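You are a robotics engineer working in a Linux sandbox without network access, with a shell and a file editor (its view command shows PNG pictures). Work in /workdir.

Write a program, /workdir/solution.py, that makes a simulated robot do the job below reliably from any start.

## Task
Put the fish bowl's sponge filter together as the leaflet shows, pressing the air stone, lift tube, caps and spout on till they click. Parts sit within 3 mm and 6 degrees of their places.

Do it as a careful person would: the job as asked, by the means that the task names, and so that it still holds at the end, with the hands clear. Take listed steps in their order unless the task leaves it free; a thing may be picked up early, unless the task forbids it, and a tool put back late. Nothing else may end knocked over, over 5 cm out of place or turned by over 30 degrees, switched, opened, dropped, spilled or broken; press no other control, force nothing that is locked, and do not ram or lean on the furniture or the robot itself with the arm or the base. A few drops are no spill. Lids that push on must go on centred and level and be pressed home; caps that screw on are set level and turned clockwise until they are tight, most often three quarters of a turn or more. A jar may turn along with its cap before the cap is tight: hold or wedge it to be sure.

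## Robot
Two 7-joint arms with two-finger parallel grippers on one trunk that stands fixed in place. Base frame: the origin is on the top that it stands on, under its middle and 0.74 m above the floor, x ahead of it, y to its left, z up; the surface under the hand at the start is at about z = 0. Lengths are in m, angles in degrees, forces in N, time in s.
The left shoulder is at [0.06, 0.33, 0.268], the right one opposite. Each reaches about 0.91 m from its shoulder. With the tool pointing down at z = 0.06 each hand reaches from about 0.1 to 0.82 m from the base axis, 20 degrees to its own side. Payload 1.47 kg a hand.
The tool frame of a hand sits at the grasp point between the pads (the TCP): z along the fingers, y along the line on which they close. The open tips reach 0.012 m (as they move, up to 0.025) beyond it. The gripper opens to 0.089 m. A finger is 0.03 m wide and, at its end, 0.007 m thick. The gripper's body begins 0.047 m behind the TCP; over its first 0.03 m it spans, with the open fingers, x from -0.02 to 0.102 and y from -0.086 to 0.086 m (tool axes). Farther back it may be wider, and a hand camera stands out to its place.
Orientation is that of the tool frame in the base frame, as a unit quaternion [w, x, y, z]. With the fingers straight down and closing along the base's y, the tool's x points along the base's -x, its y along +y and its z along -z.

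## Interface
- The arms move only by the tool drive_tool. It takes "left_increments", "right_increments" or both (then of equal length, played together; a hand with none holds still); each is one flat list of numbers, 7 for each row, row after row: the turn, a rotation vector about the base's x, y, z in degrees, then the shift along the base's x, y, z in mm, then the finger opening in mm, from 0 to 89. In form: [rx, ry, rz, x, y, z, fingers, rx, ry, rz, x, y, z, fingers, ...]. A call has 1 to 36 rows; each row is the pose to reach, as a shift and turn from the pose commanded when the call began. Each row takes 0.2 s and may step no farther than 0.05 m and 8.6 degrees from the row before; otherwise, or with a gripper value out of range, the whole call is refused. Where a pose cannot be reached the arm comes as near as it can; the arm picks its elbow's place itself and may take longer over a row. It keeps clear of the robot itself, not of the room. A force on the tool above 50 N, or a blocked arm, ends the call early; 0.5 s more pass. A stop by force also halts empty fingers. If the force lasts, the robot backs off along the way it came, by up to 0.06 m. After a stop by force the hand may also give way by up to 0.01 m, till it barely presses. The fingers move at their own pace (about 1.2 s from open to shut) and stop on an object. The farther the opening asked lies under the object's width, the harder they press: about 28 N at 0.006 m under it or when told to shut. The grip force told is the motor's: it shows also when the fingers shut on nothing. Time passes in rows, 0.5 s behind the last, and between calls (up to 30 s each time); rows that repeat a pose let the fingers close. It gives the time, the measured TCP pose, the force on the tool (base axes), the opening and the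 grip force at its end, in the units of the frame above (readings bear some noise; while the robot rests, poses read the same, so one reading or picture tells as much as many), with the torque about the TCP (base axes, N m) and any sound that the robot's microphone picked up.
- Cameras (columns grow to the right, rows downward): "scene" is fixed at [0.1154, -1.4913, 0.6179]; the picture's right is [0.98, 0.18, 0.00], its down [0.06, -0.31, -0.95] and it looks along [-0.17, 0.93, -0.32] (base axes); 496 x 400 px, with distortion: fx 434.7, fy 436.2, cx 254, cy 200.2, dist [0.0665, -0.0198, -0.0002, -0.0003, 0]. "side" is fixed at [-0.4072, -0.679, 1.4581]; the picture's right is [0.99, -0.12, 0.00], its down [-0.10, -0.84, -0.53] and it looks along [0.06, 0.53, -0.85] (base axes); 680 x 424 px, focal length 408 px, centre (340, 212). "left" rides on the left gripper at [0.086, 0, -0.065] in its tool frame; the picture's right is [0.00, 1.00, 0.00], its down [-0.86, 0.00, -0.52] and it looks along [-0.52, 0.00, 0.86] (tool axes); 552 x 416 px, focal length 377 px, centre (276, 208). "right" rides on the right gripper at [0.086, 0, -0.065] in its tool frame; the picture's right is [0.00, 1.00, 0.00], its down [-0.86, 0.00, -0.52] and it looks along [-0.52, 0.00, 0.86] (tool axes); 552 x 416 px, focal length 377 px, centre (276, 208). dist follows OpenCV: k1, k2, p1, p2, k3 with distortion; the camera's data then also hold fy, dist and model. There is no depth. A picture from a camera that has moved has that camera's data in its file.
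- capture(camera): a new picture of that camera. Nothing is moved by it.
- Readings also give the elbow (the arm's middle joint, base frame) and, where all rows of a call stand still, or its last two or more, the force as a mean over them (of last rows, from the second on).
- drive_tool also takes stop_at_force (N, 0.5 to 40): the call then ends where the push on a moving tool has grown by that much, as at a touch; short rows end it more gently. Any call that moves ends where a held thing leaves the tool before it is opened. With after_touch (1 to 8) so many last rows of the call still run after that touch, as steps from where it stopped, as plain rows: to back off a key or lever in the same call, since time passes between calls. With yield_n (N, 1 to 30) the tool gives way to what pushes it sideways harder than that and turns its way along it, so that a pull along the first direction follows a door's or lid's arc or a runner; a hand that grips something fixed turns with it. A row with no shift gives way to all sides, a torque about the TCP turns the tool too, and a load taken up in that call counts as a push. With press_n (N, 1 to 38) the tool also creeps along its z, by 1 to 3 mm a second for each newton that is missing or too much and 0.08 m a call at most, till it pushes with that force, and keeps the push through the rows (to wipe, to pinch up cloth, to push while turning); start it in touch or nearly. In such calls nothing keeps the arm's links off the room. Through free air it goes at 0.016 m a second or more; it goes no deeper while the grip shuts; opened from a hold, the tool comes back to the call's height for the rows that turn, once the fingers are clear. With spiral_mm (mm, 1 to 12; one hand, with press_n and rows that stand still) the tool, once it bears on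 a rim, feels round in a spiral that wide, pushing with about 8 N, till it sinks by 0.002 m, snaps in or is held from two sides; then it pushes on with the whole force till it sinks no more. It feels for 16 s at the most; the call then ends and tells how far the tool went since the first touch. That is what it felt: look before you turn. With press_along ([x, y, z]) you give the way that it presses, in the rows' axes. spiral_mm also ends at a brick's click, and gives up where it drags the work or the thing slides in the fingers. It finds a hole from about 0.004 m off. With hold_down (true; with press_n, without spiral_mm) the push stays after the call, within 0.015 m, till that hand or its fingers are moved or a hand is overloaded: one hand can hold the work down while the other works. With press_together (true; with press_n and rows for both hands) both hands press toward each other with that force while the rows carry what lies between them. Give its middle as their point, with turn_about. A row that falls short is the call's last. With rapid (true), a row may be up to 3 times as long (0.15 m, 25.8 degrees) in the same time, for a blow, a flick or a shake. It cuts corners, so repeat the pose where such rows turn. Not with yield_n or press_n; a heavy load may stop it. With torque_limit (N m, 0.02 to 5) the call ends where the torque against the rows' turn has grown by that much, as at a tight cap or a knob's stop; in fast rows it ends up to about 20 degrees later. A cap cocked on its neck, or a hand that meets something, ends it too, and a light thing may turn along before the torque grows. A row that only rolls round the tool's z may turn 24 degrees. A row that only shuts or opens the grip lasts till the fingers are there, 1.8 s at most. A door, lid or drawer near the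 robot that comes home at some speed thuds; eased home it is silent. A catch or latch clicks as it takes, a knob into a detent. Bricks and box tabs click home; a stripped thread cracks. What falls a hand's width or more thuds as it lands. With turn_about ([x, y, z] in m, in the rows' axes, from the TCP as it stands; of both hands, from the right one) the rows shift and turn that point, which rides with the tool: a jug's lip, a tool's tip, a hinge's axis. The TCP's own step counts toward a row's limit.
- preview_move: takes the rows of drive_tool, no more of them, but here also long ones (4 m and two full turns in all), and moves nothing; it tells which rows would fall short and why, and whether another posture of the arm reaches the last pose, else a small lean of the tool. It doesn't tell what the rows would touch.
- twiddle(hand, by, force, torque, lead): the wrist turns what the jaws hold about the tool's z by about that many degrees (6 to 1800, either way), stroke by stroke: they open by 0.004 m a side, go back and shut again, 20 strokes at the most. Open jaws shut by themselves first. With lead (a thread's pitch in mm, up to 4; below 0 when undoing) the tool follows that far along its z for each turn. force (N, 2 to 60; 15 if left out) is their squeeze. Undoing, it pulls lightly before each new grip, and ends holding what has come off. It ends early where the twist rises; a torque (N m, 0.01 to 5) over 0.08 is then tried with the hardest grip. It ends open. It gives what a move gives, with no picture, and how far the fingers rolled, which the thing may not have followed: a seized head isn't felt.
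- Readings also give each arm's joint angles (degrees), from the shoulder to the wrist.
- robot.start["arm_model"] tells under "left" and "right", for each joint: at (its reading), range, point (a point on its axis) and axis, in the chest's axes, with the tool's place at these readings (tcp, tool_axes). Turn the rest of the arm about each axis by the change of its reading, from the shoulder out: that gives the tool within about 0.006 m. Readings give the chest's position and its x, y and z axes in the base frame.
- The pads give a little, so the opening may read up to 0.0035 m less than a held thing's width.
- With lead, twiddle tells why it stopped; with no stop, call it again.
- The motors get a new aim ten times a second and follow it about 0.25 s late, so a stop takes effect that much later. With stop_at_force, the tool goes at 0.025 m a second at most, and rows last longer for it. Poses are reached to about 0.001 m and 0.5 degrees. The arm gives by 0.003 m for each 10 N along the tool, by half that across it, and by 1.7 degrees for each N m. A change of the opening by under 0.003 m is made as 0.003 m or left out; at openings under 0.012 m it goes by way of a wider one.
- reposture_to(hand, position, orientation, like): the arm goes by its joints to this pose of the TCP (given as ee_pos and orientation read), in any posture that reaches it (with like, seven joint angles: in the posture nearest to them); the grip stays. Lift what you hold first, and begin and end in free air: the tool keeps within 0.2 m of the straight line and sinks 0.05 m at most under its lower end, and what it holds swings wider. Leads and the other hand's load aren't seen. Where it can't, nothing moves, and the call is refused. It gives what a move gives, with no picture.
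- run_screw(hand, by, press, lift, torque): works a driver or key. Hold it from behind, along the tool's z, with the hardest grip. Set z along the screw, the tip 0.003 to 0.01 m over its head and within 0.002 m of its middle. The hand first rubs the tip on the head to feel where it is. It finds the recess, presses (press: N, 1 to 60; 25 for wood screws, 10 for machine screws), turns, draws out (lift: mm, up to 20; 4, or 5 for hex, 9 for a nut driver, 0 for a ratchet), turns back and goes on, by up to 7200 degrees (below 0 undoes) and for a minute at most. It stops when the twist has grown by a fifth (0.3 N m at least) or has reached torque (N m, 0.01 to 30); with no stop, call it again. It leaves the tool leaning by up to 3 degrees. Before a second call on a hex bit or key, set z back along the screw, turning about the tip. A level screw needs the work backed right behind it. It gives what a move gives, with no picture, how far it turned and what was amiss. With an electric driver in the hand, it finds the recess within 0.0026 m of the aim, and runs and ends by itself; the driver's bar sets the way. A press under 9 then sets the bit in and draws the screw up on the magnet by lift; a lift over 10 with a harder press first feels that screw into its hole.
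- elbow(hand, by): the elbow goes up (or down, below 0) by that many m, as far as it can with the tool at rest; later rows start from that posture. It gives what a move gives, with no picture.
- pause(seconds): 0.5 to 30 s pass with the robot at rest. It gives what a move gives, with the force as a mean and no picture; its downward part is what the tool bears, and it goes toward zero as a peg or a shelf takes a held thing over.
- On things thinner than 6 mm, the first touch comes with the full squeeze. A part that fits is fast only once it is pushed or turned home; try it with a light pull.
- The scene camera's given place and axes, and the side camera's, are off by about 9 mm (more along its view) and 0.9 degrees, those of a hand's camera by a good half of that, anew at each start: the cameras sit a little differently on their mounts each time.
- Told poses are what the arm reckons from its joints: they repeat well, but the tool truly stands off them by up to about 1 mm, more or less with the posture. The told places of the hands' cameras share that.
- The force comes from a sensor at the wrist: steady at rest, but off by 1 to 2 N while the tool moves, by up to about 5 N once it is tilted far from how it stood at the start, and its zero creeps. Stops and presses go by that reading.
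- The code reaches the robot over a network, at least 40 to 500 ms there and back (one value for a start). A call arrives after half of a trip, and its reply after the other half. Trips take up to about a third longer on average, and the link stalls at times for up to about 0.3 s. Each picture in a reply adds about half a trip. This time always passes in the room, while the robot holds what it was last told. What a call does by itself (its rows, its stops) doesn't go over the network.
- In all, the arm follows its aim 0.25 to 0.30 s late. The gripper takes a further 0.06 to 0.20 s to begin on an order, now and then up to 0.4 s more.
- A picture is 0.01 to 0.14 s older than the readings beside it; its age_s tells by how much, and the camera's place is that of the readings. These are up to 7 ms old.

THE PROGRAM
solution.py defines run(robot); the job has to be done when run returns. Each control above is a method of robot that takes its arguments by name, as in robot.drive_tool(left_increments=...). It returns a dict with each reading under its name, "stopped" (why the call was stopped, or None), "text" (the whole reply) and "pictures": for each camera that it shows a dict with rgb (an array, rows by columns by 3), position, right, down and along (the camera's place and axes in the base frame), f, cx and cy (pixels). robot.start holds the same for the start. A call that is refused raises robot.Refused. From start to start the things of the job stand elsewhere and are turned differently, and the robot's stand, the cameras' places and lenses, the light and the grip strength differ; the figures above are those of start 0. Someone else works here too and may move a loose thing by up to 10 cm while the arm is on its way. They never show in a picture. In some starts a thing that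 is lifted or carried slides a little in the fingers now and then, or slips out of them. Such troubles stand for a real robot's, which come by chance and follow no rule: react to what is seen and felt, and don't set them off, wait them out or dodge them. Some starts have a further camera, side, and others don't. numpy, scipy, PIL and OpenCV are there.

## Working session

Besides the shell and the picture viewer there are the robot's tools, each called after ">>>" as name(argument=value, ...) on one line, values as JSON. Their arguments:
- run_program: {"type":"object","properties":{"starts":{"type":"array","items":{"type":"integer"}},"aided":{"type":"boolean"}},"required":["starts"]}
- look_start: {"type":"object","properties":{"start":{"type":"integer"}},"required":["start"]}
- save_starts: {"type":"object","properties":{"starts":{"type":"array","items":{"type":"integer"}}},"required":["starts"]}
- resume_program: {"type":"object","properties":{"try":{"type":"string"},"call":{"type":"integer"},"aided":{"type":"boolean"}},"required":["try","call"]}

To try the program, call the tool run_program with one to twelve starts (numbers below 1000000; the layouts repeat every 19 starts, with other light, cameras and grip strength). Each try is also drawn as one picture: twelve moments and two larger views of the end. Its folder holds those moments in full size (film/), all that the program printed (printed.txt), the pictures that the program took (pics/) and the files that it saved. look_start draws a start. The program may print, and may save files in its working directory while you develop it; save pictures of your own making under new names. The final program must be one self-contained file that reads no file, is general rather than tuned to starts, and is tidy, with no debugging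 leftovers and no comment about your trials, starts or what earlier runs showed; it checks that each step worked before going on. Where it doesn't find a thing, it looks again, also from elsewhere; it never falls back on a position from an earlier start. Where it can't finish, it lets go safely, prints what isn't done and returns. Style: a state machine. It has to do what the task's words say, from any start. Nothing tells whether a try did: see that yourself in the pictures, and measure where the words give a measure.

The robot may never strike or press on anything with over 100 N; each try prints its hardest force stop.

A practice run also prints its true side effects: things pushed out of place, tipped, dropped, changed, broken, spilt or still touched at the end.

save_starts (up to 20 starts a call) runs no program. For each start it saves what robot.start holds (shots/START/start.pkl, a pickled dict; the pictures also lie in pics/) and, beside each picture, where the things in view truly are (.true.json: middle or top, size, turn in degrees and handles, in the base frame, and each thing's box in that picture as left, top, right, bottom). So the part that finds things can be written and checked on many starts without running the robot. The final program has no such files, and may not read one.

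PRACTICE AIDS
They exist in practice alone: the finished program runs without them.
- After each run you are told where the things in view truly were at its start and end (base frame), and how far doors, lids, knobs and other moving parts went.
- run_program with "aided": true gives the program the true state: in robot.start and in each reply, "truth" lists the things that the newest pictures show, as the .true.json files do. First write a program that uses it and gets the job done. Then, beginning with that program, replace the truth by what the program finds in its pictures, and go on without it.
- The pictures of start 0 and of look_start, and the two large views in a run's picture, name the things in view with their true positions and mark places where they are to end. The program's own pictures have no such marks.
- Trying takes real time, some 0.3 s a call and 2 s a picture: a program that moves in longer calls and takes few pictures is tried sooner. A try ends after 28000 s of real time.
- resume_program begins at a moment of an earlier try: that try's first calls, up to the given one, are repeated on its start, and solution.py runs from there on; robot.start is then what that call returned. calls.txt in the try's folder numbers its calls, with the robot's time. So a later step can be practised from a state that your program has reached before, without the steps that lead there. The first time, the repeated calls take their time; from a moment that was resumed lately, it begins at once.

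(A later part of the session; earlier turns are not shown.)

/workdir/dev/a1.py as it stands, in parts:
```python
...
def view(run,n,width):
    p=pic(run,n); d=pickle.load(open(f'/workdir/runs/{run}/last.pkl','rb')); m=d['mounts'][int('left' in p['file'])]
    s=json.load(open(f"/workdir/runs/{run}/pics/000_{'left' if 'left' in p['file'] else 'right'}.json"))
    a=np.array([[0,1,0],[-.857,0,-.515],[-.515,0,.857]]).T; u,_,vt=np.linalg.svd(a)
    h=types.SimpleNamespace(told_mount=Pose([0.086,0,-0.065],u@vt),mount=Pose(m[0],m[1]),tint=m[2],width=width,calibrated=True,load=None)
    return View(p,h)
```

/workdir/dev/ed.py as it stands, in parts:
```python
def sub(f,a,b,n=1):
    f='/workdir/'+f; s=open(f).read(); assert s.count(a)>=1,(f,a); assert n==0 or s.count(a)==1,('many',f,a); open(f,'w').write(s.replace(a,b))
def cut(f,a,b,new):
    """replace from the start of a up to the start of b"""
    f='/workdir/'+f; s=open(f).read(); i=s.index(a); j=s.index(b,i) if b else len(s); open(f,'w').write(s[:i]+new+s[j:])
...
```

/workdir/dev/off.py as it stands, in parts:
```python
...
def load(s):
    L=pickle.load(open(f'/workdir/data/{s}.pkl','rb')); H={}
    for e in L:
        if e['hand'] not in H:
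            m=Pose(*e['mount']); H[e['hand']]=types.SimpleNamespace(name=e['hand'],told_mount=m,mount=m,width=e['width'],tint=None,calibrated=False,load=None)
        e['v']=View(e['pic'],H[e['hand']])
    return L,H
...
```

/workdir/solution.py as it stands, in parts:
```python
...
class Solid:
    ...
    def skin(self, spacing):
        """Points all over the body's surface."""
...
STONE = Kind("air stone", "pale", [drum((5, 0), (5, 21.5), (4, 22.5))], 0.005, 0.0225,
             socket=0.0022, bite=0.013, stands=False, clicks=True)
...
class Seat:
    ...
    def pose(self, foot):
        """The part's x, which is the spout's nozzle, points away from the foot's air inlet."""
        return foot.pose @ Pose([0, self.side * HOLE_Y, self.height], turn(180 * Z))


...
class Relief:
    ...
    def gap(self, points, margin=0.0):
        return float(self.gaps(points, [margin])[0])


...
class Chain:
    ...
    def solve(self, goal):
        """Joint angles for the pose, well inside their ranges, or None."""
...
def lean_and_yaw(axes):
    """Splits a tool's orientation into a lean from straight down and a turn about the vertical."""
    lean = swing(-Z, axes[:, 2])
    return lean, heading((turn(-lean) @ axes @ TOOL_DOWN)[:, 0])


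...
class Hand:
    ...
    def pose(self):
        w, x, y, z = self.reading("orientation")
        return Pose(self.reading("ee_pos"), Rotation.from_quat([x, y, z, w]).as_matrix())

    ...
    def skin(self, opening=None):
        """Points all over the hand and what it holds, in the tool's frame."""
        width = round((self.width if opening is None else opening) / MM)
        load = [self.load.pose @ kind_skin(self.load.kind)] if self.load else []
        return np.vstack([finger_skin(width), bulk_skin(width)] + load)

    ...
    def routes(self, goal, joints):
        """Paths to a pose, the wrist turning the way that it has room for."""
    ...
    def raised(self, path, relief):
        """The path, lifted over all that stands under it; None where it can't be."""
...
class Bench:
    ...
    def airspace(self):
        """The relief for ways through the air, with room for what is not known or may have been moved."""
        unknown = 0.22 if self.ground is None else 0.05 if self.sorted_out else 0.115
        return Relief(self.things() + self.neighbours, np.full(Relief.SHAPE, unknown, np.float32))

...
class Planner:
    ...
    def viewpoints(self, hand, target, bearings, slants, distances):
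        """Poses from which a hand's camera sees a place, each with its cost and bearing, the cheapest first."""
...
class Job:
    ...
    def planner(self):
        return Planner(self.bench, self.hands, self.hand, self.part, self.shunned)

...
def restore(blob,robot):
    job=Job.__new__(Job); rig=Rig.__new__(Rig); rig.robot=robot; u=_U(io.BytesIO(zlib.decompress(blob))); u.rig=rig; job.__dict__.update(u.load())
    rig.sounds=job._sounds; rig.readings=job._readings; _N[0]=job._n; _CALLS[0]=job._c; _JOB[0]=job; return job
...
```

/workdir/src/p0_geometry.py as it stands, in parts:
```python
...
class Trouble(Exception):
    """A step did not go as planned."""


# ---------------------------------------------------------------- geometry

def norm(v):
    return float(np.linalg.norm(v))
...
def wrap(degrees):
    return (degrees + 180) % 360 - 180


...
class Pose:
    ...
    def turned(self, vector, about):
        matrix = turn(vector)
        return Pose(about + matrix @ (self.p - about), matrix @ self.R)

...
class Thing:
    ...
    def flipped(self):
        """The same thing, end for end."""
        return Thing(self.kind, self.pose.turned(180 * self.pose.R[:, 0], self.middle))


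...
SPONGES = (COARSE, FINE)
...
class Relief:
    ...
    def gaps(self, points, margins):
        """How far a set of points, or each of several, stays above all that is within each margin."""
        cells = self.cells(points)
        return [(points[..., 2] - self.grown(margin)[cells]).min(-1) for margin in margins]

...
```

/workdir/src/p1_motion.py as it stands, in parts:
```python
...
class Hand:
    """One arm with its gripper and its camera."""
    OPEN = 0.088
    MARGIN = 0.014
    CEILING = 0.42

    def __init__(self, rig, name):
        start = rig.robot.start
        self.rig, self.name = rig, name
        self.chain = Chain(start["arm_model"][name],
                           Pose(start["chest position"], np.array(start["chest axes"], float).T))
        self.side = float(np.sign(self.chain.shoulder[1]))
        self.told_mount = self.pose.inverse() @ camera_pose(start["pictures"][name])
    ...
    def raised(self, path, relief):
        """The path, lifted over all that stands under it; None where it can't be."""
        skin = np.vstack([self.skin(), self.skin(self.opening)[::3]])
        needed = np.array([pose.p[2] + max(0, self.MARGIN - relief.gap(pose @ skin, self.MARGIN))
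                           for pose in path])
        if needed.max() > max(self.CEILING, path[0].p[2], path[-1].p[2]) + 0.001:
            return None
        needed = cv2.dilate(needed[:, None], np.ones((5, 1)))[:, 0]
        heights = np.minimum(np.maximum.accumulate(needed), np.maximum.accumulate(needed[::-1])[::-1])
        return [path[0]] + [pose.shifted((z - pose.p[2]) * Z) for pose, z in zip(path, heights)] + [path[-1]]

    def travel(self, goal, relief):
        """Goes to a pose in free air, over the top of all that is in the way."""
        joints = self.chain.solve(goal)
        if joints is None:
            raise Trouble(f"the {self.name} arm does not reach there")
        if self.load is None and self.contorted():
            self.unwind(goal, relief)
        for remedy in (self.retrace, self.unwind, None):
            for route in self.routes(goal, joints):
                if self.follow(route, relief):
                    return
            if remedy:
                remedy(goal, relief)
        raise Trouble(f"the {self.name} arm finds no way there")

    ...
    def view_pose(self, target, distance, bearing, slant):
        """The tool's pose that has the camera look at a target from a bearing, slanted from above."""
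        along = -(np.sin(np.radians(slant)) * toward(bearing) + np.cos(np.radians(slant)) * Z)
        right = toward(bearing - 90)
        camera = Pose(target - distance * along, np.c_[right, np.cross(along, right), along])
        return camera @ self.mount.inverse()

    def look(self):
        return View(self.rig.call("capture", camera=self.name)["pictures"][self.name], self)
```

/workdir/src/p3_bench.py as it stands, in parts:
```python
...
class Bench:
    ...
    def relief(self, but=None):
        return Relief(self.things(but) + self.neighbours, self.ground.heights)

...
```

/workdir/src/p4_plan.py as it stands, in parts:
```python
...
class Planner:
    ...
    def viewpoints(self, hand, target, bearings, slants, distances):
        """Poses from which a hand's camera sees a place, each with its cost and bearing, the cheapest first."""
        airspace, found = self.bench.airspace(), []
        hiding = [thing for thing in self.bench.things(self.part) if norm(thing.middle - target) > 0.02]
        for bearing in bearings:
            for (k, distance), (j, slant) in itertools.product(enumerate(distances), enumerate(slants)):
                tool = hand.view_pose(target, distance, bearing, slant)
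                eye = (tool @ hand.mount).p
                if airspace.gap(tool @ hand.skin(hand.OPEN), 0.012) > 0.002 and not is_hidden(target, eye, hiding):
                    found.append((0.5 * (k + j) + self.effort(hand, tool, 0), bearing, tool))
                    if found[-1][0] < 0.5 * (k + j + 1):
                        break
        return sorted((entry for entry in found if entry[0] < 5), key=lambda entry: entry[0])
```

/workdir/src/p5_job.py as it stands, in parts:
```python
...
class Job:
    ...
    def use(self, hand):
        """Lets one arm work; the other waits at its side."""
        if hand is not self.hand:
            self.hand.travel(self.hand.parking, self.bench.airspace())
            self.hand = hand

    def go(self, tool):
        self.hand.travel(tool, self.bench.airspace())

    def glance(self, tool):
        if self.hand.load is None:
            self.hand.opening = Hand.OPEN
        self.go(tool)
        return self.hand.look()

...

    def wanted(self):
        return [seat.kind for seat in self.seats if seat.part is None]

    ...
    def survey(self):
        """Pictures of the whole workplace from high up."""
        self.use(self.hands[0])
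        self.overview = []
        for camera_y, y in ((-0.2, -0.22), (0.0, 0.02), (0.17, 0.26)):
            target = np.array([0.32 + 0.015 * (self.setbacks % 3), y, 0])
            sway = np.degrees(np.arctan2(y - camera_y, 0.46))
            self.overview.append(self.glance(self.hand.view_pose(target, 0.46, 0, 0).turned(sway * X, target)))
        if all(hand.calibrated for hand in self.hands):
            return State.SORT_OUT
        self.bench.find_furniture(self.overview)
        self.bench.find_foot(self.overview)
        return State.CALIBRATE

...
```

```bash
cd /workdir; cat dev/mock.py; cat dev/ed.py dev/build.sh; head -60 /tmp/mock3/log.txt; pgrep -af python
```

```text
# crude kinematic stand-in, only to smoke-test the program's logic:  mock.py start [drop:kind] [move:kind] [foot]
import sys,os,pickle,glob,types
exec(open('/workdir/solution.py').read())
S=int(sys.argv[1]); EV=sys.argv[2:]; rng=np.random.default_rng(S)
KINDS={k.name:k for k in list(globals().values()) if isinstance(k,Kind)}
c=pickle.load(open('/workdir/data/benches.pk','rb'))[S]; up=lambda ts:[Thing(KINDS[n],Pose(p,R)) for n,p,R in ts]
floor,leaf,hold,loose,foot=up(c['floor']),up(c['leaflets']),up(c['holders']),up(c['loose']),up(c['foot'])[0]
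ground=Relief(floor); stub=types.SimpleNamespace(ground=ground)
for t in loose:
    if t.kind in SPONGES+(CAP,) and t.tilt>120: t.pose=t.flipped().pose
    Bench.settle(stub,t)
COL={}
for n,r,b,g in SHADES: COL.setdefault(n,np.exp(BOARD_SHADE[2]+g+np.array([BOARD_SHADE[0]+r,0,BOARD_SHADE[1]+b]))-4)
st=pickle.load(open(sorted(glob.glob('/workdir/shots/*/start.pkl'))[0],'rb'))
class Mock:
    class Refused(Exception): pass
    def __init__(s):
        s.start=st; rig=Rig(s); s.h={n:Hand(rig,n) for n in('left','right')}; s.t=0; s.seats=leaflet_steps(); s.on=[]
        for h in s.h.values(): h.cmd=h.at=h.pose; h.w=.088; h.held=None; h.F=np.zeros(3); h.q=h.joints; h.true=h.told_mount@Pose(rng.normal(0,.003,3),turn(rng.normal(0,.3,3))); h.inn=None; h.ask=.088
    def reply(s,stopped=None,heard=None):
        o=dict(time=s.t,stopped=stopped,heard=heard,text=stopped or '',pictures={})
        for n,h in s.h.items():
            q=h.chain.solve(h.at); h.q=h.q if q is None else q; x,y,z,w=Rotation.from_matrix(h.at.R).as_quat()
            o.update({n+'_ee_pos':h.at.p,n+'_orientation':[w,x,y,z],n+'_force':h.F,n+'_gripper_width':h.w,n+'_grasp_force':20.*(h.held is not None),n+'_joint angles':h.q})
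        return o
    def preview_move(s,**a): return dict(text='fine')
    def reposture_to(s,hand,position,orientation,like):
        w,x,y,z=orientation; h=s.h[hand]; h.cmd=h.at=Pose(position,Rotation.from_quat([x,y,z,w]).as_matrix()); s.carry(h); return s.reply()
    def carry(s,h):
        if h.held: h.held.pose=h.at@h.rel
    def seat_of(s,t,r=.012):
        for k in s.seats:
            if k.kind is t.kind and k.part in(None,t) and norm(level(k.pose(foot).p-t.pose.p))<r and t.tilt<10: return k
    def block(s,h,pose,spiral):
        pen=-ground.gap(pose@tip_skin(round(h.w/MM))); t=h.held
        if t:
            n=Thing(t.kind,pose@h.rel); k=s.seat_of(n) or (h.inn if h.inn else None)
            if k:
                home=k.pose(foot).p; off=norm(level(n.pose.p-home)); high=n.pose.p[2]-home[2]
                if high>k.depth: h.inn=None
                elif off<(.004 if spiral else .0008): h.inn=k
                return max(pen,(k.depth if not h.inn else .0015*(t.kind.clicks and t not in s.on))-high)
            if not any(norm(level(n.pose.p-x.pose.p))<.06 for x in hold): pen=max(pen,-ground.gap(n.corners))
        else:
            for k in s.seats:
                if k.part and norm(level(k.part.pose.p-pose.p))<.006 and h.w<.025: pen=max(pen,k.part.corners[:,2].max()-(pose.p[2]-tip_reach(h.w)))
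        return pen
    def release(s,h):
        t=h.held; h.held=None; k=h.inn; h.inn=None
        if k: k.part=t; t.pose=Pose(k.pose(foot).p,turn(heading(t.pose.R[:,0])*Z))
        else:
            if ground.gap(t.corners)>.02 or (t.tilt<45 and not t.kind.stands): t.pose=resting(t.kind,turn(rng.uniform(0,360)*Z)@turn(90*Y)@turn(77.5*Z),t.middle,ground).pose
            Bench.settle(stub,t)
    def drive_tool(s,stop_at_force=None,press_n=None,spiral_mm=None,press_along=None,**a):
        (key,rows),=a.items(); h=s.h[key.split('_')[0]]; rows=np.reshape(rows,(-1,7)); assert 1<=len(rows)<=36
        last=np.zeros(7); o=h.cmd; heard=stopped=None; f0=h.F[2]
        for r in rows:
            if norm(r[3:6]-last[3:6])>50 or norm(turn_vector(turn(r[:3])@turn(last[:3]).T))>8.6 or not 0<=r[6]<=89: raise s.Refused('row')
            last=r
        path=[Pose(o.p+r[3:6]*MM,turn(r[:3])@o.R) for r in rows]
        if spiral_mm: path=[o.shifted(-k*MM*Z) for k in range(80)]; stop_at_force=press_n
        noise=rng.normal(0,.0002,3)
        for p in path:
            s.t+=.2; pen=max(0,s.block(h,p.shifted(noise),spiral_mm)); h.cmd=p; h.at=p.shifted(noise+pen*Z); h.F=pen/.0005*Z; s.carry(h)
            if h.held and h.inn and h.held.kind.clicks and h.F[2]>15 and h.held not in s.on and h.held.pose.p[2]-h.inn.pose(foot).p[2]<.003: s.on.append(h.held); heard='snap'
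            if stop_at_force and h.F[2]-f0>stop_at_force: stopped='force'; h.cmd=h.at.shifted(-.0004*Z); h.F=.8*Z; break
            if h.held and h.at.p[2]>.13 and len(rows)>8 and not stop_at_force and 'drop:'+h.held.kind.name.split()[0] in EV and ground.gap(h.held.corners)>.03 and norm(level(h.at.p-foot.pose.p))<.3:
                EV.remove('drop:'+h.held.kind.name.split()[0]); h.held.pose=h.held.pose.shifted(level(floor[0].pose@[-.06,-.1,0]-h.held.middle)); s.release(h); h.w=h.ask; return s.reply('left the tool','thud')
        w=h.ask=rows[-1,6]*MM
        if h.held and w>h.w+.002: s.release(h)
        if not h.held:
            for t in loose:
                pts=h.at.inverse()@t.pose@kind_skin(t.kind); pts=pts[(abs(pts[:,0])<.015)&(pts[:,2]<tip_reach(w))&(pts[:,2]>-.02)&(abs(pts[:,1])<h.w/2)]
                if len(pts) and np.ptp(pts[:,1])>w+.002 and w<h.w:
                    t.pose=t.pose.shifted(-h.at.R[:,1]*(pts[:,1].max()+pts[:,1].min())/2); h.held=t; h.rel=h.at.inverse()@t.pose; h.w=w+.002 if t.kind in SPONGES else np.ptp(pts[:,1]); break
            else: h.w=w
        if h.held and 'foot' in EV and h.held.kind is COARSE:
            EV.remove('foot'); m=Pose([-.05,.04,0]).turned(15*Z,foot.pose.p)
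            for t in [foot]+[k.part for k in s.seats if k.part]: t.pose=m@t.pose
        return s.reply(stopped,heard)
    def capture(s,camera):
        h=s.h[camera]; cam=h.at@h.true; W,Hh,f=552,416,377.; u,v=np.meshgrid(np.arange(W),np.arange(Hh)); rays=np.dstack([(u-275.5)/f,(v-207.5)/f,np.ones((Hh,W))])@cam.R.T
        depth=np.where(rays[...,2]<0,-cam.p[2]/np.minimum(rays[...,2],-1e-6),9); im=np.tile(COL['table'],(Hh,W,1)); wm=round(h.w/MM,1)
        things=floor+leaf[:1]+hold+[foot]+[t if t is not h.held or t.kind not in SPONGES else Thing(t.kind.pinched(h.w),Pose(t.pose.p,np.c_[np.cross(h.at.R[:,1],t.pose.axis),h.at.R[:,1],t.pose.axis])) for t in loose]+[Thing(Kind('f','dark',finger_solids(wm)+link_solids(round(wm))),h.at)]
        for t in things:
            back=t.pose.inverse(); o=back@cam.p
            for so in t.kind.solids:
                P=cut_off(cam.inverse()@t.pose@so.corners,.02)
                if not len(P): continue
                px=P[:,:2]/P[:,2:]*f+[275.5,207.5]; m=np.zeros((Hh,W),np.uint8); cv2.fillConvexPoly(m,cv2.convexHull(px.astype(np.int32)),1); m=cv2.dilate(m,np.ones((3,3)))>0
                d=rays[m]@back.R.T; e,l=so.crossing(o,d); ok=(e<l)&(e>0)&(e<depth[m]); p=o+d*np.where(ok,e,0)[:,None]
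                n=so.planes[(p@so.planes[:,:3].T+so.planes[:,3]).argmax(1),:3]; sh=(.72+.28*(n@t.pose.R[2]))*(.3 if t.kind.name=='f' else 1); r=np.hypot(p[:,0],p[:,1])
                if t.kind.socket: sh=np.where((n[:,2]<-.9)&(r<t.kind.socket),.3*sh,sh)
                if t.kind.name.endswith('sponge'): sh=np.where((abs(n[:,2])>.9)&(r<.0073),.3*sh,sh)
                if t.kind is FOOT: sh=np.where((n[:,2]>.9)&(np.hypot(p[:,0],abs(p[:,1])-HOLE_Y)<.0071),.1,sh)
                if t.kind is LIFT: sh=np.where(p[:,2]<.008,.75*sh,sh)
                idx=tuple(k[ok] for k in np.nonzero(m)); depth[idx]=e[ok]; im[idx]=COL[t.kind.colour]*sh[ok,None]
        told=h.at@h.told_mount; im=cv2.GaussianBlur(im,(0,0),.6)+rng.normal(0,1,im.shape)
        tr=[dict(name=t.kind.name,centre=t.middle.round(3).tolist(),tilt=round(t.tilt),yaw=0) for t in loose]
        return dict(s.reply(),truth=tr,pictures={camera:dict(rgb=im.clip(0,255).astype(np.uint8),position=told.p,right=told.R[:,0],down=told.R[:,1],along=told.R[:,2],f=f,cx=276,cy=208)})
d=f'/tmp/mock{S}'; os.system(f'rm -rf {d}; mkdir {d}'); os.chdir(d); m=Mock(); run(m); print('seated',sum(k.part is not None for k in m.seats),'snapped',len(m.on))
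def sub(f,a,b,n=1):
    f='/workdir/'+f; s=open(f).read(); assert s.count(a)>=1,(f,a); assert n==0 or s.count(a)==1,('many',f,a); open(f,'w').write(s.replace(a,b))
def cut(f,a,b,new):
    """replace from the start of a up to the start of b"""
    f='/workdir/'+f; s=open(f).read(); i=s.index(a); j=s.index(b,i) if b else len(s); open(f,'w').write(s[:i]+new+s[j:])
G,M,V,B,P,J=['src/p%s.py'%n for n in('0_geometry','1_motion','2_vision','3_bench','4_plan','5_job')]
H='dev/hooks.py'
#!/bin/bash
# build.sh [setbacks [snapshot]] -> development build ; build.sh final -> clean build
cd /workdir
if [ "$1" = final ]; then cat src/p[0-9]_*.py > solution.py; else (cat src/p[0-9]_*.py dev/hooks.py; echo "SETBACKS=${1:-25}"; [ -n "$2" ] && echo "RESUME='$(base64 -w0 $2)'") > solution.py; fi
python3 -c "import ast;ast.parse(open('solution.py').read())" && wc -l solution.py; python3 -m pyflakes solution.py 2>/dev/null | head
SURVEY  [t 0 call 0 pic 0 left] 
    fit board 1 v [0, 1, 2] sup 0.85 d [-0.1, 0.5, -0.0] r [-0.0, 0.0, -0.0]
CALIBRATE  [t 16 call 13 pic 3 right] 
    fit foot 1 v [3, 4, 5, 6] sup 1.00 d [8.2, 5.0, 0.0] r [-0.0, 0.0, 0.3]
    fit foot 1 v [7, 8, 9, 10] sup 1.00 d [-0.0, 0.0, 0.0] r [0.0, 0.0, -0.0]
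    fit board 1 v [0, 1, 2] sup 0.96 d [0.6, 1.0, -0.0] r [-0.0, 0.0, 0.1]
SORT_OUT  [t 53 call 41 pic 11 left] 
    loose [('strain', [0.32, 0.08]), ('lift t', [0.32, -0.13]), ('strain', [0.26, 0.08]), ('coarse', [0.36, 0.24]), ('coarse', [0.2, 0.18]), ('fine s', [0.31, -0.31]), ('fine s', [0.13, -0.06]), ('spout', [0.25, -0.13]), ('cap', [0.18, -0.16]), ('cap', [0.14, 0.02]), ('air st', [0.26, -0.23])]
CHOOSE  [t 53 call 41 pic 11 left] 
INSPECT  [t 53 call 41 pic 11 left] air stone
    locate air stone [264.8, -233.8, 14.0] tilt 89 worth 0.83
    fit air stone 1 v [13, 14] sup 1.00 d [0.0, -0.0, -0.0] r [1.0, 0.1, -0.0]
    hollow 1.14
    hollow 0.03
    fit board 1 v [11, 12, 13, 14] sup 0.99 d [0.0, 0.3, 0.0] r [-0.0, 0.0, -0.0]
    truth [([265.0, -234.0, 14.0], 90, 0)]
PLAN  [t 68 call 54 pic 15 left] air stone
    plan left rest[0.18, -0.22]90 cost 5.6 g0.0 w10+14 lean 0/0 yaw 100/-180 fall 0 held [-4.8, 0.0, 22.8] cpu 2.1
PICK  [t 68 call 54 pic 15 left] air stone
    fit air stone 1 v [15] sup 1.00 d [-0.0, 0.1, -0.0] r [-0.0, -0.0, -0.1]
      overlap air stone 0.83
      #58 n14 d[0.0, 0.3, -43.3] {'stop_at_force': 3.0} p [265.4, -237.9, 36.8] F [0.0, 0.0, 0.0] w24.0 g0.0   
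      #60 n3 d[0.0, 0.0, 0.0]  p [266.0, -238.5, 36.4] F [0.0, 0.0, 0.0] w10.0 g20.0   
SET_DOWN  [t 74 call 61 pic 16 left] air stone
    fit air stone 1 v [16] sup 1.00 d [-0.1, -0.0, 0.0] r [-0.0, 0.2, 0.0]
    fit air stone 1 v [16] sup 1.00 d [0.0, -0.0, -0.0] r [0.0, 0.4, 0.0]
      #65 n26 d[0.2, -0.1, -64.1] {'stop_at_force': 3.0} p [197.0, -220.2, 36.4] F [0.0, 0.0, 0.8] w10.0 g20.0   force
    truth [([192.0, -220.0, 74.0], 90, 0)]
INSPECT  [t 85 call 67 pic 17 left] air stone
      reposture
  TROUBLE the left arm finds no way there
    truth [([192.0, -220.0, 14.0], 90, 0)]
RECOVER  [t 92 call 75 pic 18 left] air stone
SURVEY  [t 92 call 75 pic 18 left] air stone
SORT_OUT  [t 105 call 86 pic 21 right] air stone
    fit foot 1 v [18, 19, 20] sup 1.00 d [0.1, -0.3, 0.4] r [0.0, -0.0, 0.0]
    loose [('strain', [0.32, 0.08]), ('strain', [0.26, 0.08]), ('lift t', [0.32, -0.13]), ('coarse', [0.36, 0.24]), ('coarse', [0.2, 0.18]), ('fine s', [0.31, -0.31]), ('fine s', [0.13, -0.06]), ('spout', [0.25, -0.13]), ('cap', [0.18, -0.16]), ('cap', [0.14, 0.02]), ('air st', [0.19, -0.22])]
CHOOSE  [t 105 call 86 pic 21 right] air stone
INSPECT  [t 105 call 86 pic 21 right] air stone
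      reposture
  TROUBLE the left arm finds no way there
    truth [([192.0, -220.0, 14.0], 90, 0)]
RECOVER  [t 124 call 96 pic 22 left] air stone
SURVEY  [t 124 call 96 pic 22 left] air stone
SORT_OUT  [t 137 call 107 pic 25 right] air stone
    fit foot 1 v [22, 23, 24] sup 1.00 d [-0.1, -0.1, -0.5] r [-0.0, -0.0, -0.1]
    loose [('strain', [0.32, 0.08]), ('lift t', [0.32, -0.13]), ('strain', [0.26, 0.08]), ('coarse', [0.36, 0.24]), ('coarse', [0.2, 0.18]), ('fine s', [0.31, -0.31]), ('fine s', [0.13, -0.06]), ('spout', [0.25, -0.13]), ('cap', [0.18, -0.16]), ('cap', [0.14, 0.02]), ('air st', [0.19, -0.22])]
CHOOSE  [t 137 call 107 pic 25 right] air stone
INSPECT  [t 137 call 107 pic 25 right] air stone
      reposture
  TROUBLE the left arm finds no way there
    truth [([192.0, -220.0, 14.0], 90, 0)]
RECOVER  [t 157 call 117 pic 26 left] air stone
SURVEY  [t 157 call 117 pic 26 left] air stone
SORT_OUT  [t 170 call 128 pic 29 right] air stone
    fit foot 1 v [26, 27, 28] sup 1.00 d [0.0, 0.1, -0.1] r [0.0, 0.0, -0.1]
    loose [('strain', [0.32, 0.08]), ('strain', [0.26, 0.08]), ('lift t', [0.32, -0.13]), ('coarse', [0.36, 0.24]), ('coarse', [0.2, 0.18]), ('fine s', [0.13, -0.06]), ('fine s', [0.31, -0.31]), ('spout', [0.25, -0.13]), ('cap', [0.18, -0.16]), ('cap', [0.14, 0.02]), ('air st', [0.19, -0.22])]
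CHOOSE  [t 170 call 128 pic 29 right] air stone
INSPECT  [t 170 call 128 pic 29 right] air stone
      reposture
```

```bash
cd /workdir; cat > /tmp/d1.py <<'E'
import types,pickle,glob
exec(open('/workdir/solution.py').read())
st=pickle.load(open(sorted(glob.glob('/workdir/shots/*/start.pkl'))[0],'rb'))
job=restore(open('/tmp/mock3/states/0075_recover.pk','rb').read(),types.SimpleNamespace(start=st))
b=job.bench; h=job.hand; air=b.airspace()
print(h.name,h.pose.p,lean_and_yaw(h.pose.R))
part=[t for t in b.loose if t.kind is STONE][0]; job.part=part
for c,be,tool in job.planner().viewpoints(h,part.middle,range(0,360,30),(31,18),(.19,.23,.28)):
    print(round(c,2),be,tool.p.round(3),[ (None if h.raised(r,air) is None else 'ok') for r in h.routes(tool,h.chain.solve(tool))], [round(air.gap(tool@h.skin(.088),m),3) for m in (.008,.012,.014)])
print([(round(p.pose.p[0],3),round(p.pose.p[1],3)) for p in b.posts])
E
python3 /tmp/d1.py; ps -o etime,time,cmd -p 4096
```

```text
left [0.3  0.08 0.33] (array([ 0., -0.,  0.]), 119.94966631200134)
0.1 0 [ 0.197 -0.215  0.116] ['ok', 'ok', 'ok'] [0.055, 0.055, 0.055]
0.12 330 [ 0.199 -0.218  0.116] ['ok', 'ok', 'ok'] [0.055, 0.055, 0.055]
0.25 30 [ 0.194 -0.213  0.116] ['ok', 'ok', 'ok'] [0.055, 0.055, 0.055]
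0.27 300 [ 0.199 -0.222  0.116] [None, None, None] [0.055, 0.055, -0.825]
0.53 60 [ 0.2   -0.196  0.151] ['ok', 'ok', 'ok'] [0.089, 0.089, 0.089]
0.58 60 [ 0.19  -0.213  0.116] ['ok', 'ok', 'ok'] [0.055, 0.055, 0.055]
2.09 90 [ 0.187 -0.195  0.151] ['ok', 'ok', 'ok'] [0.089, 0.089, 0.089]
2.36 90 [ 0.187 -0.215  0.116] ['ok', 'ok', 'ok'] [0.055, 0.055, 0.055]
2.45 120 [ 0.175 -0.201  0.151] [None, None, None] [0.089, 0.089, -0.793]
2.48 150 [ 0.205 -0.234  0.115] ['ok', 'ok', 'ok'] [0.05, 0.05, 0.05]
2.56 90 [ 0.187 -0.169  0.194] ['ok', 'ok', 'ok'] [0.132, 0.132, 0.132]
2.63 120 [ 0.162 -0.179  0.194] ['ok', 'ok', 'ok'] [0.132, 0.132, 0.132]
2.77 270 [ 0.197 -0.202  0.115] ['ok', 'ok', 'ok'] [0.05, 0.05, 0.05]
2.84 270 [ 0.197 -0.225  0.116] ['ok', 'ok', 'ok'] [0.055, 0.055, 0.055]
2.88 150 [ 0.195 -0.228  0.153] ['ok', 'ok', 'ok'] [0.088, 0.088, 0.088]
3.29 270 [ 0.197 -0.246  0.151] ['ok', 'ok', 'ok'] [0.089, 0.089, 0.089]
3.52 270 [ 0.197 -0.214  0.153] ['ok', 'ok', 'ok'] [0.088, 0.088, 0.088]
4.09 180 [ 0.21  -0.226  0.115] ['ok', 'ok', 'ok'] [0.05, 0.05, 0.05]
4.23 270 [ 0.197 -0.23   0.201] ['ok', 'ok', 'ok'] [0.136, 0.136, 0.136]
4.53 240 [ 0.206 -0.207  0.115] ['ok', 'ok', 'ok'] [0.05, 0.05, 0.05]
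4.82 180 [ 0.187 -0.226  0.116] ['ok', 'ok', 'ok'] [0.055, 0.055, 0.055]
[(np.float64(0.0), np.float64(0.0)), (np.float64(0.06), np.float64(-0.33)), (np.float64(0.06), np.float64(0.33))]
    ELAPSED     TIME CMD
```

```bash
cd /workdir; cat > /tmp/e1.py <<'E'
exec(open('/workdir/dev/ed.py').read())
sub(G,'''    """A step did not go as planned."""
''','''    """A step did not go as planned."""


class NoWay(Trouble):
    """An arm can't get to a pose; it has touched nothing."""
''')
cut(M,'''        needed = np.array([pose.p[2] + max(0, self.MARGIN''','''        needed = cv2.dilate(needed''','''        ceiling = max(self.CEILING, path[0].p[2], path[-1].p[2]) + 0.001
        options = np.array([pose.p[2] + np.maximum(0, self.MARGINS[0] - np.array(relief.gaps(pose @ skin, self.MARGINS)))
                            for pose in path])
        needed = np.where(options < ceiling, options, -1).max(1)
        if needed.min() < 0:
            return None
''')
sub(M,'    MARGIN = 0.014\n','    MARGINS = (0.014, 0.006)\n')
sub(M,'''raise Trouble(f"the {self.name} arm does not reach there")''','''raise NoWay(f"the {self.name} arm does not reach there")''')
sub(M,'''raise Trouble(f"the {self.name} arm finds no way there")''','''raise NoWay(f"the {self.name} arm finds no way there")''')
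sub(P,'''airspace.gap(tool @ hand.skin(hand.OPEN), 0.012) > 0.002''','''airspace.gap(tool @ hand.skin(hand.OPEN), 0.016) > 0.002''')
cut(J,'''    def glance(self, tool):''','''    def wanted(self):''','''    def glance(self, tools):
        """A picture from the first of the poses that the arm gets to, in a list that is empty if there is none."""
        if self.hand.load is None:
            self.hand.opening = Hand.OPEN
        for tool in tools[:3]:
            try:
                self.go(tool)
            except NoWay:
                continue
            return [self.hand.look()]
        return []

    def glance_from(self, target, bearing, slants, distances, leeway=50):
        """A picture of a place from about this bearing, in a list that is empty if there is no such view."""
        bearings = bearing + np.linspace(-leeway, leeway, 5)
        options = self.planner().viewpoints(self.hand, target, bearings, slants, distances)
        options.sort(key=lambda option: option[0] + abs(option[1] - bearing) / 40)
        return self.glance([tool for _, _, tool in options])

    def look_round(self, target, distances=(0.19, 0.23, 0.28), slants=(31, 18)):
        """Two pictures of a place from well apart, by the arm that has it easier."""
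        planner, pairs = self.planner(), []
        for hand in [self.hand] + [hand for hand in self.hands if hand is not self.hand and not self.hand.load]:
            options = planner.viewpoints(hand, target, range(10 * (self.setbacks % 3), 360, 30), slants, distances)
            facing = lean_and_yaw(hand.pose.R)[1] + 180
            pairs += [(a[0] + b[0] + max(0, 110 - abs(wrap(a[1] - b[1]))) / 25 + 2.5 * (hand is not self.hand)
                       + (abs(wrap(a[1] - facing)) + abs(wrap(a[1] - b[1]))) / 600, hand, a[2], b[2])
                      for a, b in itertools.permutations(options, 2)]
            if pairs and min(pair[0] for pair in pairs) < 2.5:
                break
        views = []
        if pairs:
            pairs.sort(key=lambda pair: pair[0])
            self.use(pairs[0][1])
            for k in (2, 3):
                views += self.glance(list(dict.fromkeys(pair[k] for pair in pairs if pair[1] is self.hand)))
        if not views:
            raise Trouble("no camera gets a view of that place")
        return views

''')
sub(J,'''            self.overview.append(self.glance(self.hand.view_pose(target, 0.46, 0, 0).turned(sway * X, target)))
''','''            self.overview += self.glance([self.hand.view_pose(target, distance, 0, 0).turned(sway * X, target)
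                                          for distance in (0.46, 0.42)])
''')
E
python3 /tmp/e1.py; dev/build.sh 6; time python3 dev/mock.py 3 | tail -20; tail -1 /tmp/mock3/log.txt; cat /tmp/p1.txt | tail -n +28
```

```text
2206 solution.py
air stone fitted
lift tube fitted
strainer tube fitted
strainer tube fitted
coarse sponge fitted
coarse sponge fitted
check: the fine sponge is not in its place
fine sponge fitted
not done: fine sponge, cap, cap, spout
seated 7 snapped 2
END t 641 calls 475 pics 109 setbacks 1 cpu 65
  cap            [0.13 0.02] t  0 l SEAT cost 4.0 g2.0 w27+14 lean 10/10 yaw 165/60 fall 0 5.6s
  cap            [ 0.18 -0.16] t  0 l SEAT cost 0.3 g0.1 w27+14 lean 0/0 yaw 120/75 fall 0 0.3s
  spout          [ 0.25 -0.13] t  0 l SEAT cost 1.9 g0.0 w43+14 lean 0/0 yaw 70/90 fall 0 0.2s
start 4
  air stone      [ 0.16 -0.07] t 90 l rest[ 0.28 -0.14]90 cost 8.0 g0.0 w10+14 lean 0/0 yaw -175/120 fall 0 2.1s
  air stone      [ 0.28 -0.15] t 90 r SEAT cost 6.3 g1.3 w10+14 lean 55/35 yaw -60/-15 fall 0 1.9s
  fine sponge    [ 0.22 -0.15] t  0 l SEAT cost 1.3 g0.0 w45+14 lean 0/0 yaw 0/-105 fall 0 1.1s
  cap            [0.15 0.11] t 35 r SEAT cost 3.7 g1.6 w27+14 lean 10/40 yaw -169/105 fall 0 6.1s
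  spout          [ 0.13 -0.04] t 90 r rest[ 0.2  -0.13]90 cost 14.0 g0.7 w43+14 lean 27/28 yaw -167/-117 fall 1 5.1s
  spout          [ 0.19 -0.14] t 90 l rest[ 0.21 -0.14]90 cost 12.9 g0.0 w43+14 lean 13/13 yaw -120/180 fall 0 5.0s
  spout          [ 0.19 -0.14] t 90 l rest[ 0.26 -0.1 ]90 cost 10.6 g0.0 w43+14 lean 12/13 yaw 180/-120 fall 0 5.1s
start 5
  air stone      [ 0.3  -0.21] t 90 l rest[ 0.23 -0.19]90 cost 7.9 g0.0 w10+14 lean 5/5 yaw -169/-30 fall 0 2.8s
  air stone      [ 0.24 -0.19] t 90 r SEAT cost 6.2 g1.2 w10+14 lean 50/40 yaw -30/-15 fall 0 2.1s
  cap            [0.4 0.3] t 20 r SEAT cost 2.5 g1.2 w27+14 lean 12/30 yaw -105/-75 fall 0 0.7s
  spout          [ 0.24 -0.02] t  0 r SEAT cost 2.4 g0.1 w43+14 lean 10/10 yaw 127/-90 fall 0 0.2s
start 6
  air stone      [ 0.26 -0.25] t 90 r SEAT cost 6.1 g2.0 w10+14 lean 55/35 yaw 91/180 fall 0 3.2s
  spout          [ 0.31 -0.01] t  0 r SEAT cost 2.6 g0.1 w43+14 lean 0/0 yaw 14/90 fall 0 0.2s
start 7
   FAIL no grip on the air stone is found [0.483 0.283 0.006] 90
  cap            [0.47 0.35] t  0 l SEAT cost 1.8 g0.1 w27+14 lean 0/0 yaw 105/-105 fall 0 2.3s
  spout          [ 0.22 -0.1 ] t 90 l rest[ 0.37 -0.06]90 cost 10.3 g0.2 w43+14 lean 19/19 yaw 177/178 fall 0 6.1s
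  spout          [ 0.35 -0.06] t 90 r rest[ 0.29 -0.09]0 cost 8.8 g1.7 w43+14 lean 51/40 yaw -174/135 fall 1 6.3s
start 8
  air stone      [0.23 0.02] t 90 r rest[0.31 0.02]90 cost 7.9 g1.7 w10+9 lean 5/5 yaw 130/150 fall 0 3.6s
  air stone      [0.3  0.03] t 90 r SEAT cost 4.3 g1.2 w10+14 lean 50/40 yaw 150/-30 fall 0 0.3s
real	0m58.728s
user	1m4.518s
sys	0m0.403s
```

```bash
cd /workdir; grep -n "TROUBLE" /tmp/mock3/log.txt; n=$(grep -n "TROUBLE" /tmp/mock3/log.txt | head -1 | cut -d: -f1); sed -n "$((n-60)),$((n+12))p" /tmp/mock3/log.txt | cut -c1-200
```

```text
327:  TROUBLE the fine sponge is not in its place
      overlap coarse sponge 0.00
    fit coarse sponge 1 v [48] sup 0.03 d [-0.2, -0.0, 0.7] r [0.0, 0.4, 0.0]
      overlap coarse sponge 0.00
    truth [([281.0, 10.0, 50.0], 0, 0), ([281.0, -58.0, 50.0], 0, 0)]
CHOOSE  [t 285 call 237 pic 49 right] coarse sponge
INSPECT  [t 285 call 237 pic 49 right] fine sponge
    locate fine sponge [131.4, -55.7, 25.8] tilt 110 worth 0.87
    fit board 1 v [49, 50] sup 1.00 d [-0.1, -0.0, -0.0] r [-0.0, -0.0, -0.0]
    truth [([310.0, -307.0, 21.0], 10, 0), ([131.0, -56.0, 26.0], 110, 0)]
PLAN  [t 300 call 245 pic 51 left] fine sponge
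    plan left SEAT cost 2.4 g0.2 w45+14 lean 37/35 yaw 13/-120 fall 0 held [2.9, 0.0, 24.3] cpu 0.4
PICK  [t 300 call 245 pic 51 left] fine sponge
    fit fine sponge 1 v [51] sup 1.00 d [0.1, 0.0, -0.0] r [-0.0, 0.0, -0.1]
      overlap fine sponge 0.94
      #249 n21 d[-1.6, 11.5, -46.3] {'stop_at_force': 3.0} p [148.2, -56.9, 41.9] F [0.0, 0.0, 0.8] w59.0 g0.0   force
      #251 n3 d[0.0, 0.0, 0.0]  p [147.8, -57.6, 42.2] F [0.0, 0.0, 0.0] w35.0 g20.0   
ALIGN  [t 311 call 252 pic 52 left] fine sponge
    fit fine sponge 1 v [52] sup 1.00 d [0.1, 0.0, -0.1] r [0.1, -0.1, -0.1]
    fit fine sponge 1 v [52] sup 1.00 d [0.1, 0.0, -0.1] r [0.1, -0.0, -0.1]
    fit foot 7 v [52] sup 0.99 d [0.0, 0.1, 0.1] r [-0.0, -0.0, -0.1]
    fit strainer tube 1 v [52] sup 0.95 d [-0.0, -0.0, -0.0] r [0.0, -0.1, -0.0]
    target [280.8, 10.4, 66.0] held mid [280.6, 11.1, 172.4]
    truth [([310.0, -307.0, 21.0], 10, 0), ([281.0, 11.0, 172.0], 180, 0)]
THREAD  [t 318 call 256 pic 53 left] fine sponge
      #257 n12 d[0.1, -0.7, -46.9] {'stop_at_force': 5} p [286.1, 19.0, 146.5] F [0.0, 0.0, 0.0] w35.0 g20.0 tip [281.2, 10.2, 110.2]  
      #258 n2 d[-0.4, 0.3, -1.2]  p [285.6, 18.9, 145.1] F [0.0, 0.0, 0.0] w35.0 g20.0 tip [280.6, 10.0, 108.8]  
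      #259 n2 d[0.2, 0.4, 0.2]  p [286.1, 19.5, 145.4] F [0.0, 0.0, 0.0] w35.0 g20.0 tip [281.1, 10.6, 109.1]  
      #260 n10 d[0.0, 0.0, -9.1] {'stop_at_force': 6} p [285.7, 19.6, 136.2] F [0.0, 0.0, 0.0] w35.0 g20.0 tip [280.7, 10.8, 99.9]  
      #261 n1 d[0.0, 0.0, 0.1] {'stop_at_force': 6} p [285.8, 19.8, 136.3] F [0.0, 0.0, 0.0] w35.0 g20.0 tip [280.8, 11.0, 100.1]  
PRESS  [t 323 call 261 pic 53 left] fine sponge
      #262 n15 d[0.0, 0.0, -37.0] {'stop_at_force': 5} p [285.9, 19.5, 99.1] F [0.0, 0.0, 0.0] w35.0 g20.0 tip [280.9, 10.7, 62.8]  
      #263 n3 d[0.0, 0.0, 0.0]  p [286.1, 19.5, 99.1] F [0.0, 0.0, 0.0] w54.0 g0.0 tip [281.2, 10.6, 62.8]  
      #264 n8 d[-0.1, 0.1, 44.0]  p [285.8, 19.2, 143.3] F [0.0, 0.0, 0.0] w54.0 g0.0   
CHECK  [t 328 call 264 pic 53 left] fine sponge
    fit foot 7 v [53] sup 0.96 d [-0.0, -0.1, -0.1] r [0.0, -0.0, 0.0]
    fit fine sponge 1 v [53] sup 0.42 d [-0.5, -0.3, -3.3] r [1.3, -0.9, -0.0]
      overlap fine sponge 0.00
    fit fine sponge 1 v [53] sup 0.27 d [-0.5, 0.1, 0.3] r [2.0, -1.0, -0.0]
      overlap fine sponge 0.00
    fit fine sponge 1 v [53] sup 0.23 d [-0.5, 0.2, 0.7] r [0.6, -0.2, -0.0]
      overlap fine sponge 0.00
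    fit fine sponge 1 v [53] sup 0.21 d [-0.5, 0.2, -0.0] r [-0.3, 0.0, 0.0]
      overlap fine sponge 0.00
    fit fine sponge 1 v [53] sup 0.27 d [-0.4, 0.3, 2.2] r [-0.9, 0.1, -0.0]
      overlap fine sponge 0.00
    fit fine sponge 1 v [53] sup 0.20 d [-0.4, 0.4, 0.2] r [-0.4, -0.0, 0.0]
      overlap fine sponge 0.00
    fit foot 7 v [54, 55] sup 0.99 d [0.1, -0.0, 0.0] r [-0.0, -0.0, -0.0]
    fit fine sponge 1 v [54, 55] sup 0.38 d [-0.0, -0.2, -2.7] r [0.3, -0.7, 0.0]
      overlap fine sponge 0.00
    fit fine sponge 1 v [54, 55] sup 0.16 d [0.6, -0.7, -1.2] r [-1.8, -0.6, 0.0]
      overlap fine sponge 0.00
    fit fine sponge 1 v [54, 55] sup 0.17 d [0.2, -1.1, 1.9] r [0.0, -0.7, -0.0]
      overlap fine sponge 0.00
    fit fine sponge 1 v [54, 55] sup 0.18 d [0.4, -1.1, -3.3] r [0.3, -0.6, 0.0]
      overlap fine sponge 0.00
    fit fine sponge 1 v [54, 55] sup 0.13 d [0.3, -1.0, 0.3] r [0.2, -0.5, -0.0]
      overlap fine sponge 0.00
    fit fine sponge 1 v [54, 55] sup 0.13 d [0.3, -1.1, -1.4] r [0.0, -0.1, 0.0]
      overlap fine sponge 0.00
  TROUBLE the fine sponge is not in its place
    truth [([310.0, -307.0, 21.0], 10, 0), ([281.0, 11.0, 32.0], 90, 0)]
RECOVER  [t 335 call 271 pic 56 left] fine sponge
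SURVEY  [t 335 call 271 pic 56 left] fine sponge
SORT_OUT  [t 349 call 283 pic 59 right] fine sponge
    fit foot 7 v [56, 57, 58] sup 0.94 d [-0.1, -0.3, 0.6] r [-0.0, -0.0, 0.2]
    loose [('fine s', [0.31, -0.31]), ('spout', [0.25, -0.13]), ('cap', [0.18, -0.16]), ('cap', [0.13, 0.02])]
CHOOSE  [t 349 call 283 pic 59 right] fine sponge
INSPECT  [t 349 call 283 pic 59 right] fine sponge
    locate fine sponge [309.6, -306.7, 20.7] tilt 10 worth 0.88
    fit board 1 v [59, 60] sup 1.00 d [-0.5, 0.2, -0.0] r [0.0, -0.0, -0.0]
    truth [([310.0, -307.0, 21.0], 10, 0), ([281.0, 11.0, 32.0], 90, 0)]
PLAN  [t 367 call 291 pic 61 left] fine sponge
```

```bash
cd /workdir; cat > /tmp/e1.py <<'E'
exec(open('/workdir/dev/ed.py').read())
sub('dev/mock.py','''        if t:
            n=Thing''','''        if t:
            if t.kind in SPONGES and Thing(t.kind,pose@h.rel).tilt>150: h.rel=Thing(t.kind,h.rel).flipped().pose
            n=Thing''')
E
python3 /tmp/e1.py; (time python3 dev/mock.py 3 drop:cap foot | tail -20; tail -1 /tmp/mock3/log.txt) 2>&1;  python3 dev/mock.py 1 drop:lift drop:spout | tail -20; tail -1 /tmp/mock1/log.txt; cat /tmp/p1.txt | tail -n +50
```

```text
air stone fitted
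lift tube fitted
strainer tube fitted
strainer tube fitted
align: the filter is not where it was
recover: no camera gets a view of that place
recover: no camera gets a view of that place
recover: no camera gets a view of that place
align: the filter is not where it was
recover: no camera gets a view of that place
recover: no camera gets a view of that place
not done: coarse sponge, coarse sponge, fine sponge, fine sponge, cap, cap, spout
seated 4 snapped 2

real	0m37.902s
user	0m41.133s
sys	0m0.339s
END t 288 calls 246 pics 60 setbacks 7 cpu 41
air stone fitted
pick: the hand was stopped as it rose
recover: the lift tube is no longer between the fingers
lift tube fitted
strainer tube fitted
strainer tube fitted
coarse sponge fitted
coarse sponge fitted
fine sponge fitted
fine sponge fitted
cap fitted
cap fitted
align: the right arm was stopped on its way
recover: the spout is no longer between the fingers
spout fitted
the filter is put together
seated 11 snapped 5
END t 575 calls 467 pics 96 setbacks 4 cpu 75
  spout          [ 0.22 -0.1 ] t 90 l rest[ 0.37 -0.06]90 cost 10.3 g0.2 w43+14 lean 19/19 yaw 177/178 fall 0 6.1s
  spout          [ 0.35 -0.06] t 90 r rest[ 0.29 -0.09]0 cost 8.8 g1.7 w43+14 lean 51/40 yaw -174/135 fall 1 6.3s
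start 8
  air stone      [0.23 0.02] t 90 r rest[0.31 0.02]90 cost 7.9 g1.7 w10+9 lean 5/5 yaw 130/150 fall 0 3.6s
  air stone      [0.3  0.03] t 90 r SEAT cost 4.3 g1.2 w10+14 lean 50/40 yaw 150/-30 fall 0 0.3s
  fine sponge    [ 0.25 -0.2 ] t  0 l SEAT cost 1.3 g0.0 w45+14 lean 0/0 yaw 90/-105 fall 0 1.3s
  cap            [0.26 0.07] t  0 l SEAT cost 0.9 g0.3 w27+14 lean 10/10 yaw 90/105 fall 0 0.9s
  spout          [ 0.37 -0.25] t 90 r rest[0.28 0.23]90 cost 10.3 g0.0 w43+14 lean 18/19 yaw 137/152 fall 1 4.9s
  spout          [0.29 0.22] t 90 r rest[0.28 0.23]90 cost 10.0 g0.2 w43+14 lean 16/16 yaw 149/149 fall 0 4.8s
  spout          [0.29 0.22] t 90 r rest[0.28 0.23]90 cost 10.0 g0.2 w43+14 lean 16/16 yaw 149/149 fall 0 4.9s
start 9
  air stone      [0.24 0.24] t 90 r rest[ 0.31 -0.13]90 cost 8.2 g0.1 w22+14 lean 5/5 yaw -126/-150 fall 0 3.1s
  air stone      [ 0.31 -0.12] t 90 r SEAT cost 4.7 g1.2 w10+14 lean 50/40 yaw 120/-30 fall 0 0.3s
  cap            [ 0.18 -0.1 ] t  0 l SEAT cost 2.1 g0.5 w27+14 lean 0/0 yaw 180/-120 fall 0 0.8s
  spout          [ 0.18 -0.01] t  0 l SEAT cost 1.0 g0.3 w26+14 lean 0/0 yaw 73/0 fall 0 0.1s
start 10
  air stone      [0.4  0.25] t 90 r rest[0.23 0.03]90 cost 6.6 g0.0 w10+14 lean 5/5 yaw -13/-0 fall 0 2.8s
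  air stone      [0.24 0.03] t 90 r SEAT cost 4.9 g1.6 w10+14 lean 50/40 yaw 0/-15 fall 0 0.2s
  fine sponge    [ 0.19 -0.19] t 19 l SEAT cost 1.7 g0.0 w45+14 lean 12/10 yaw -155/-90 fall 0 1.1s
  fine sponge    [ 0.35 -0.25] t 15 l SEAT cost 0.4 g0.0 w45+14 lean 8/10 yaw -116/90 fall 0 0.7s
  cap            [ 0.23 -0.09] t  0 l SEAT cost 0.3 g0.1 w27+14 lean 0/0 yaw 0/-105 fall 0 0.4s
  spout          [ 0.31 -0.13] t  0 l SEAT cost 1.4 g0.0 w26+14 lean 0/0 yaw 77/0 fall 0 0.3s
start 12
  air stone      [ 0.26 -0.  ] t 90 r SEAT cost 5.5 g1.2 w10+14 lean 50/40 yaw -63/-30 fall 0 0.2s
  cap            [0.42 0.24] t 35 r SEAT cost 3.3 g1.5 w27+14 lean 11/40 yaw -77/-75 fall 0 0.6s
  spout          [ 0.23 -0.1 ] t  0 l SEAT cost 1.5 g0.3 w26+14 lean 0/0 yaw 50/0 fall 0 0.1s
start 13
  air stone      [ 0.19 -0.12] t 90 l rest[ 0.37 -0.08]90 cost 9.9 g1.2 w22+14 lean 0/0 yaw 177/30 fall 0 3.2s
  air stone      [ 0.38 -0.09] t 90 r SEAT cost 5.6 g1.3 w10+14 lean 50/40 yaw -60/-15 fall 0 2.7s
start 14
  air stone      [ 0.31 -0.19] t 90 l rest[ 0.3  -0.08]90 cost 7.4 g0.0 w10+14 lean 0/0 yaw 25/120 fall 0 3.2s
  air stone      [ 0.29 -0.07] t 90 r SEAT cost 5.9 g1.2 w10+14 lean 50/40 yaw 120/-30 fall 0 2.7s
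  fine sponge    [ 0.27 -0.28] t  0 l SEAT cost 1.3 g0.0 w45+14 lean 0/0 yaw 75/-105 fall 0 1.4s
  fine sponge    [ 0.44 -0.29] t  0 l SEAT cost 0.5 g0.0 w45+14 lean 10/10 yaw 135/90 fall 0 1.7s
  cap            [0.45 0.07] t  0 l SEAT cost 0.3 g0.1 w27+14 lean 0/0 yaw -150/-105 fall 0 0.3s
  cap            [0.27 0.05] t  0 l SEAT cost 0.9 g0.3 w27+14 lean 10/10 yaw -120/90 fall 0 1.0s
  spout          [ 0.22 -0.08] t 90 r rest[0.3  0.06]90 cost 11.3 g0.2 w43+14 lean 12/13 yaw 169/-149 fall 0 5.2s
  spout          [0.29 0.05] t 90 r rest[0.3  0.06]90 cost 11.0 g0.0 w43+14 lean 12/13 yaw -150/-150 fall 0 6.1s
  spout          [0.29 0.05] t 90 r rest[0.3  0.06]90 cost 11.0 g0.0 w43+14 lean 12/13 yaw -150/-150 fall 0 5.2s
start 15
  air stone      [0.35 0.14] t 90 r rest[0.21 0.13]90 cost 6.0 g0.0 w10+14 lean 0/0 yaw -99/-0 fall 0 2.1s
  air stone      [0.22 0.13] t 90 r SEAT cost 4.5 g1.2 w10+14 lean 50/40 yaw 0/-150 fall 0 0.2s
  strainer tube  [0.31 0.03] t  0 l SEAT cost 1.6 g0.0 w14+14 lean 0/0 yaw 0/90 fall 0 2.5s
```

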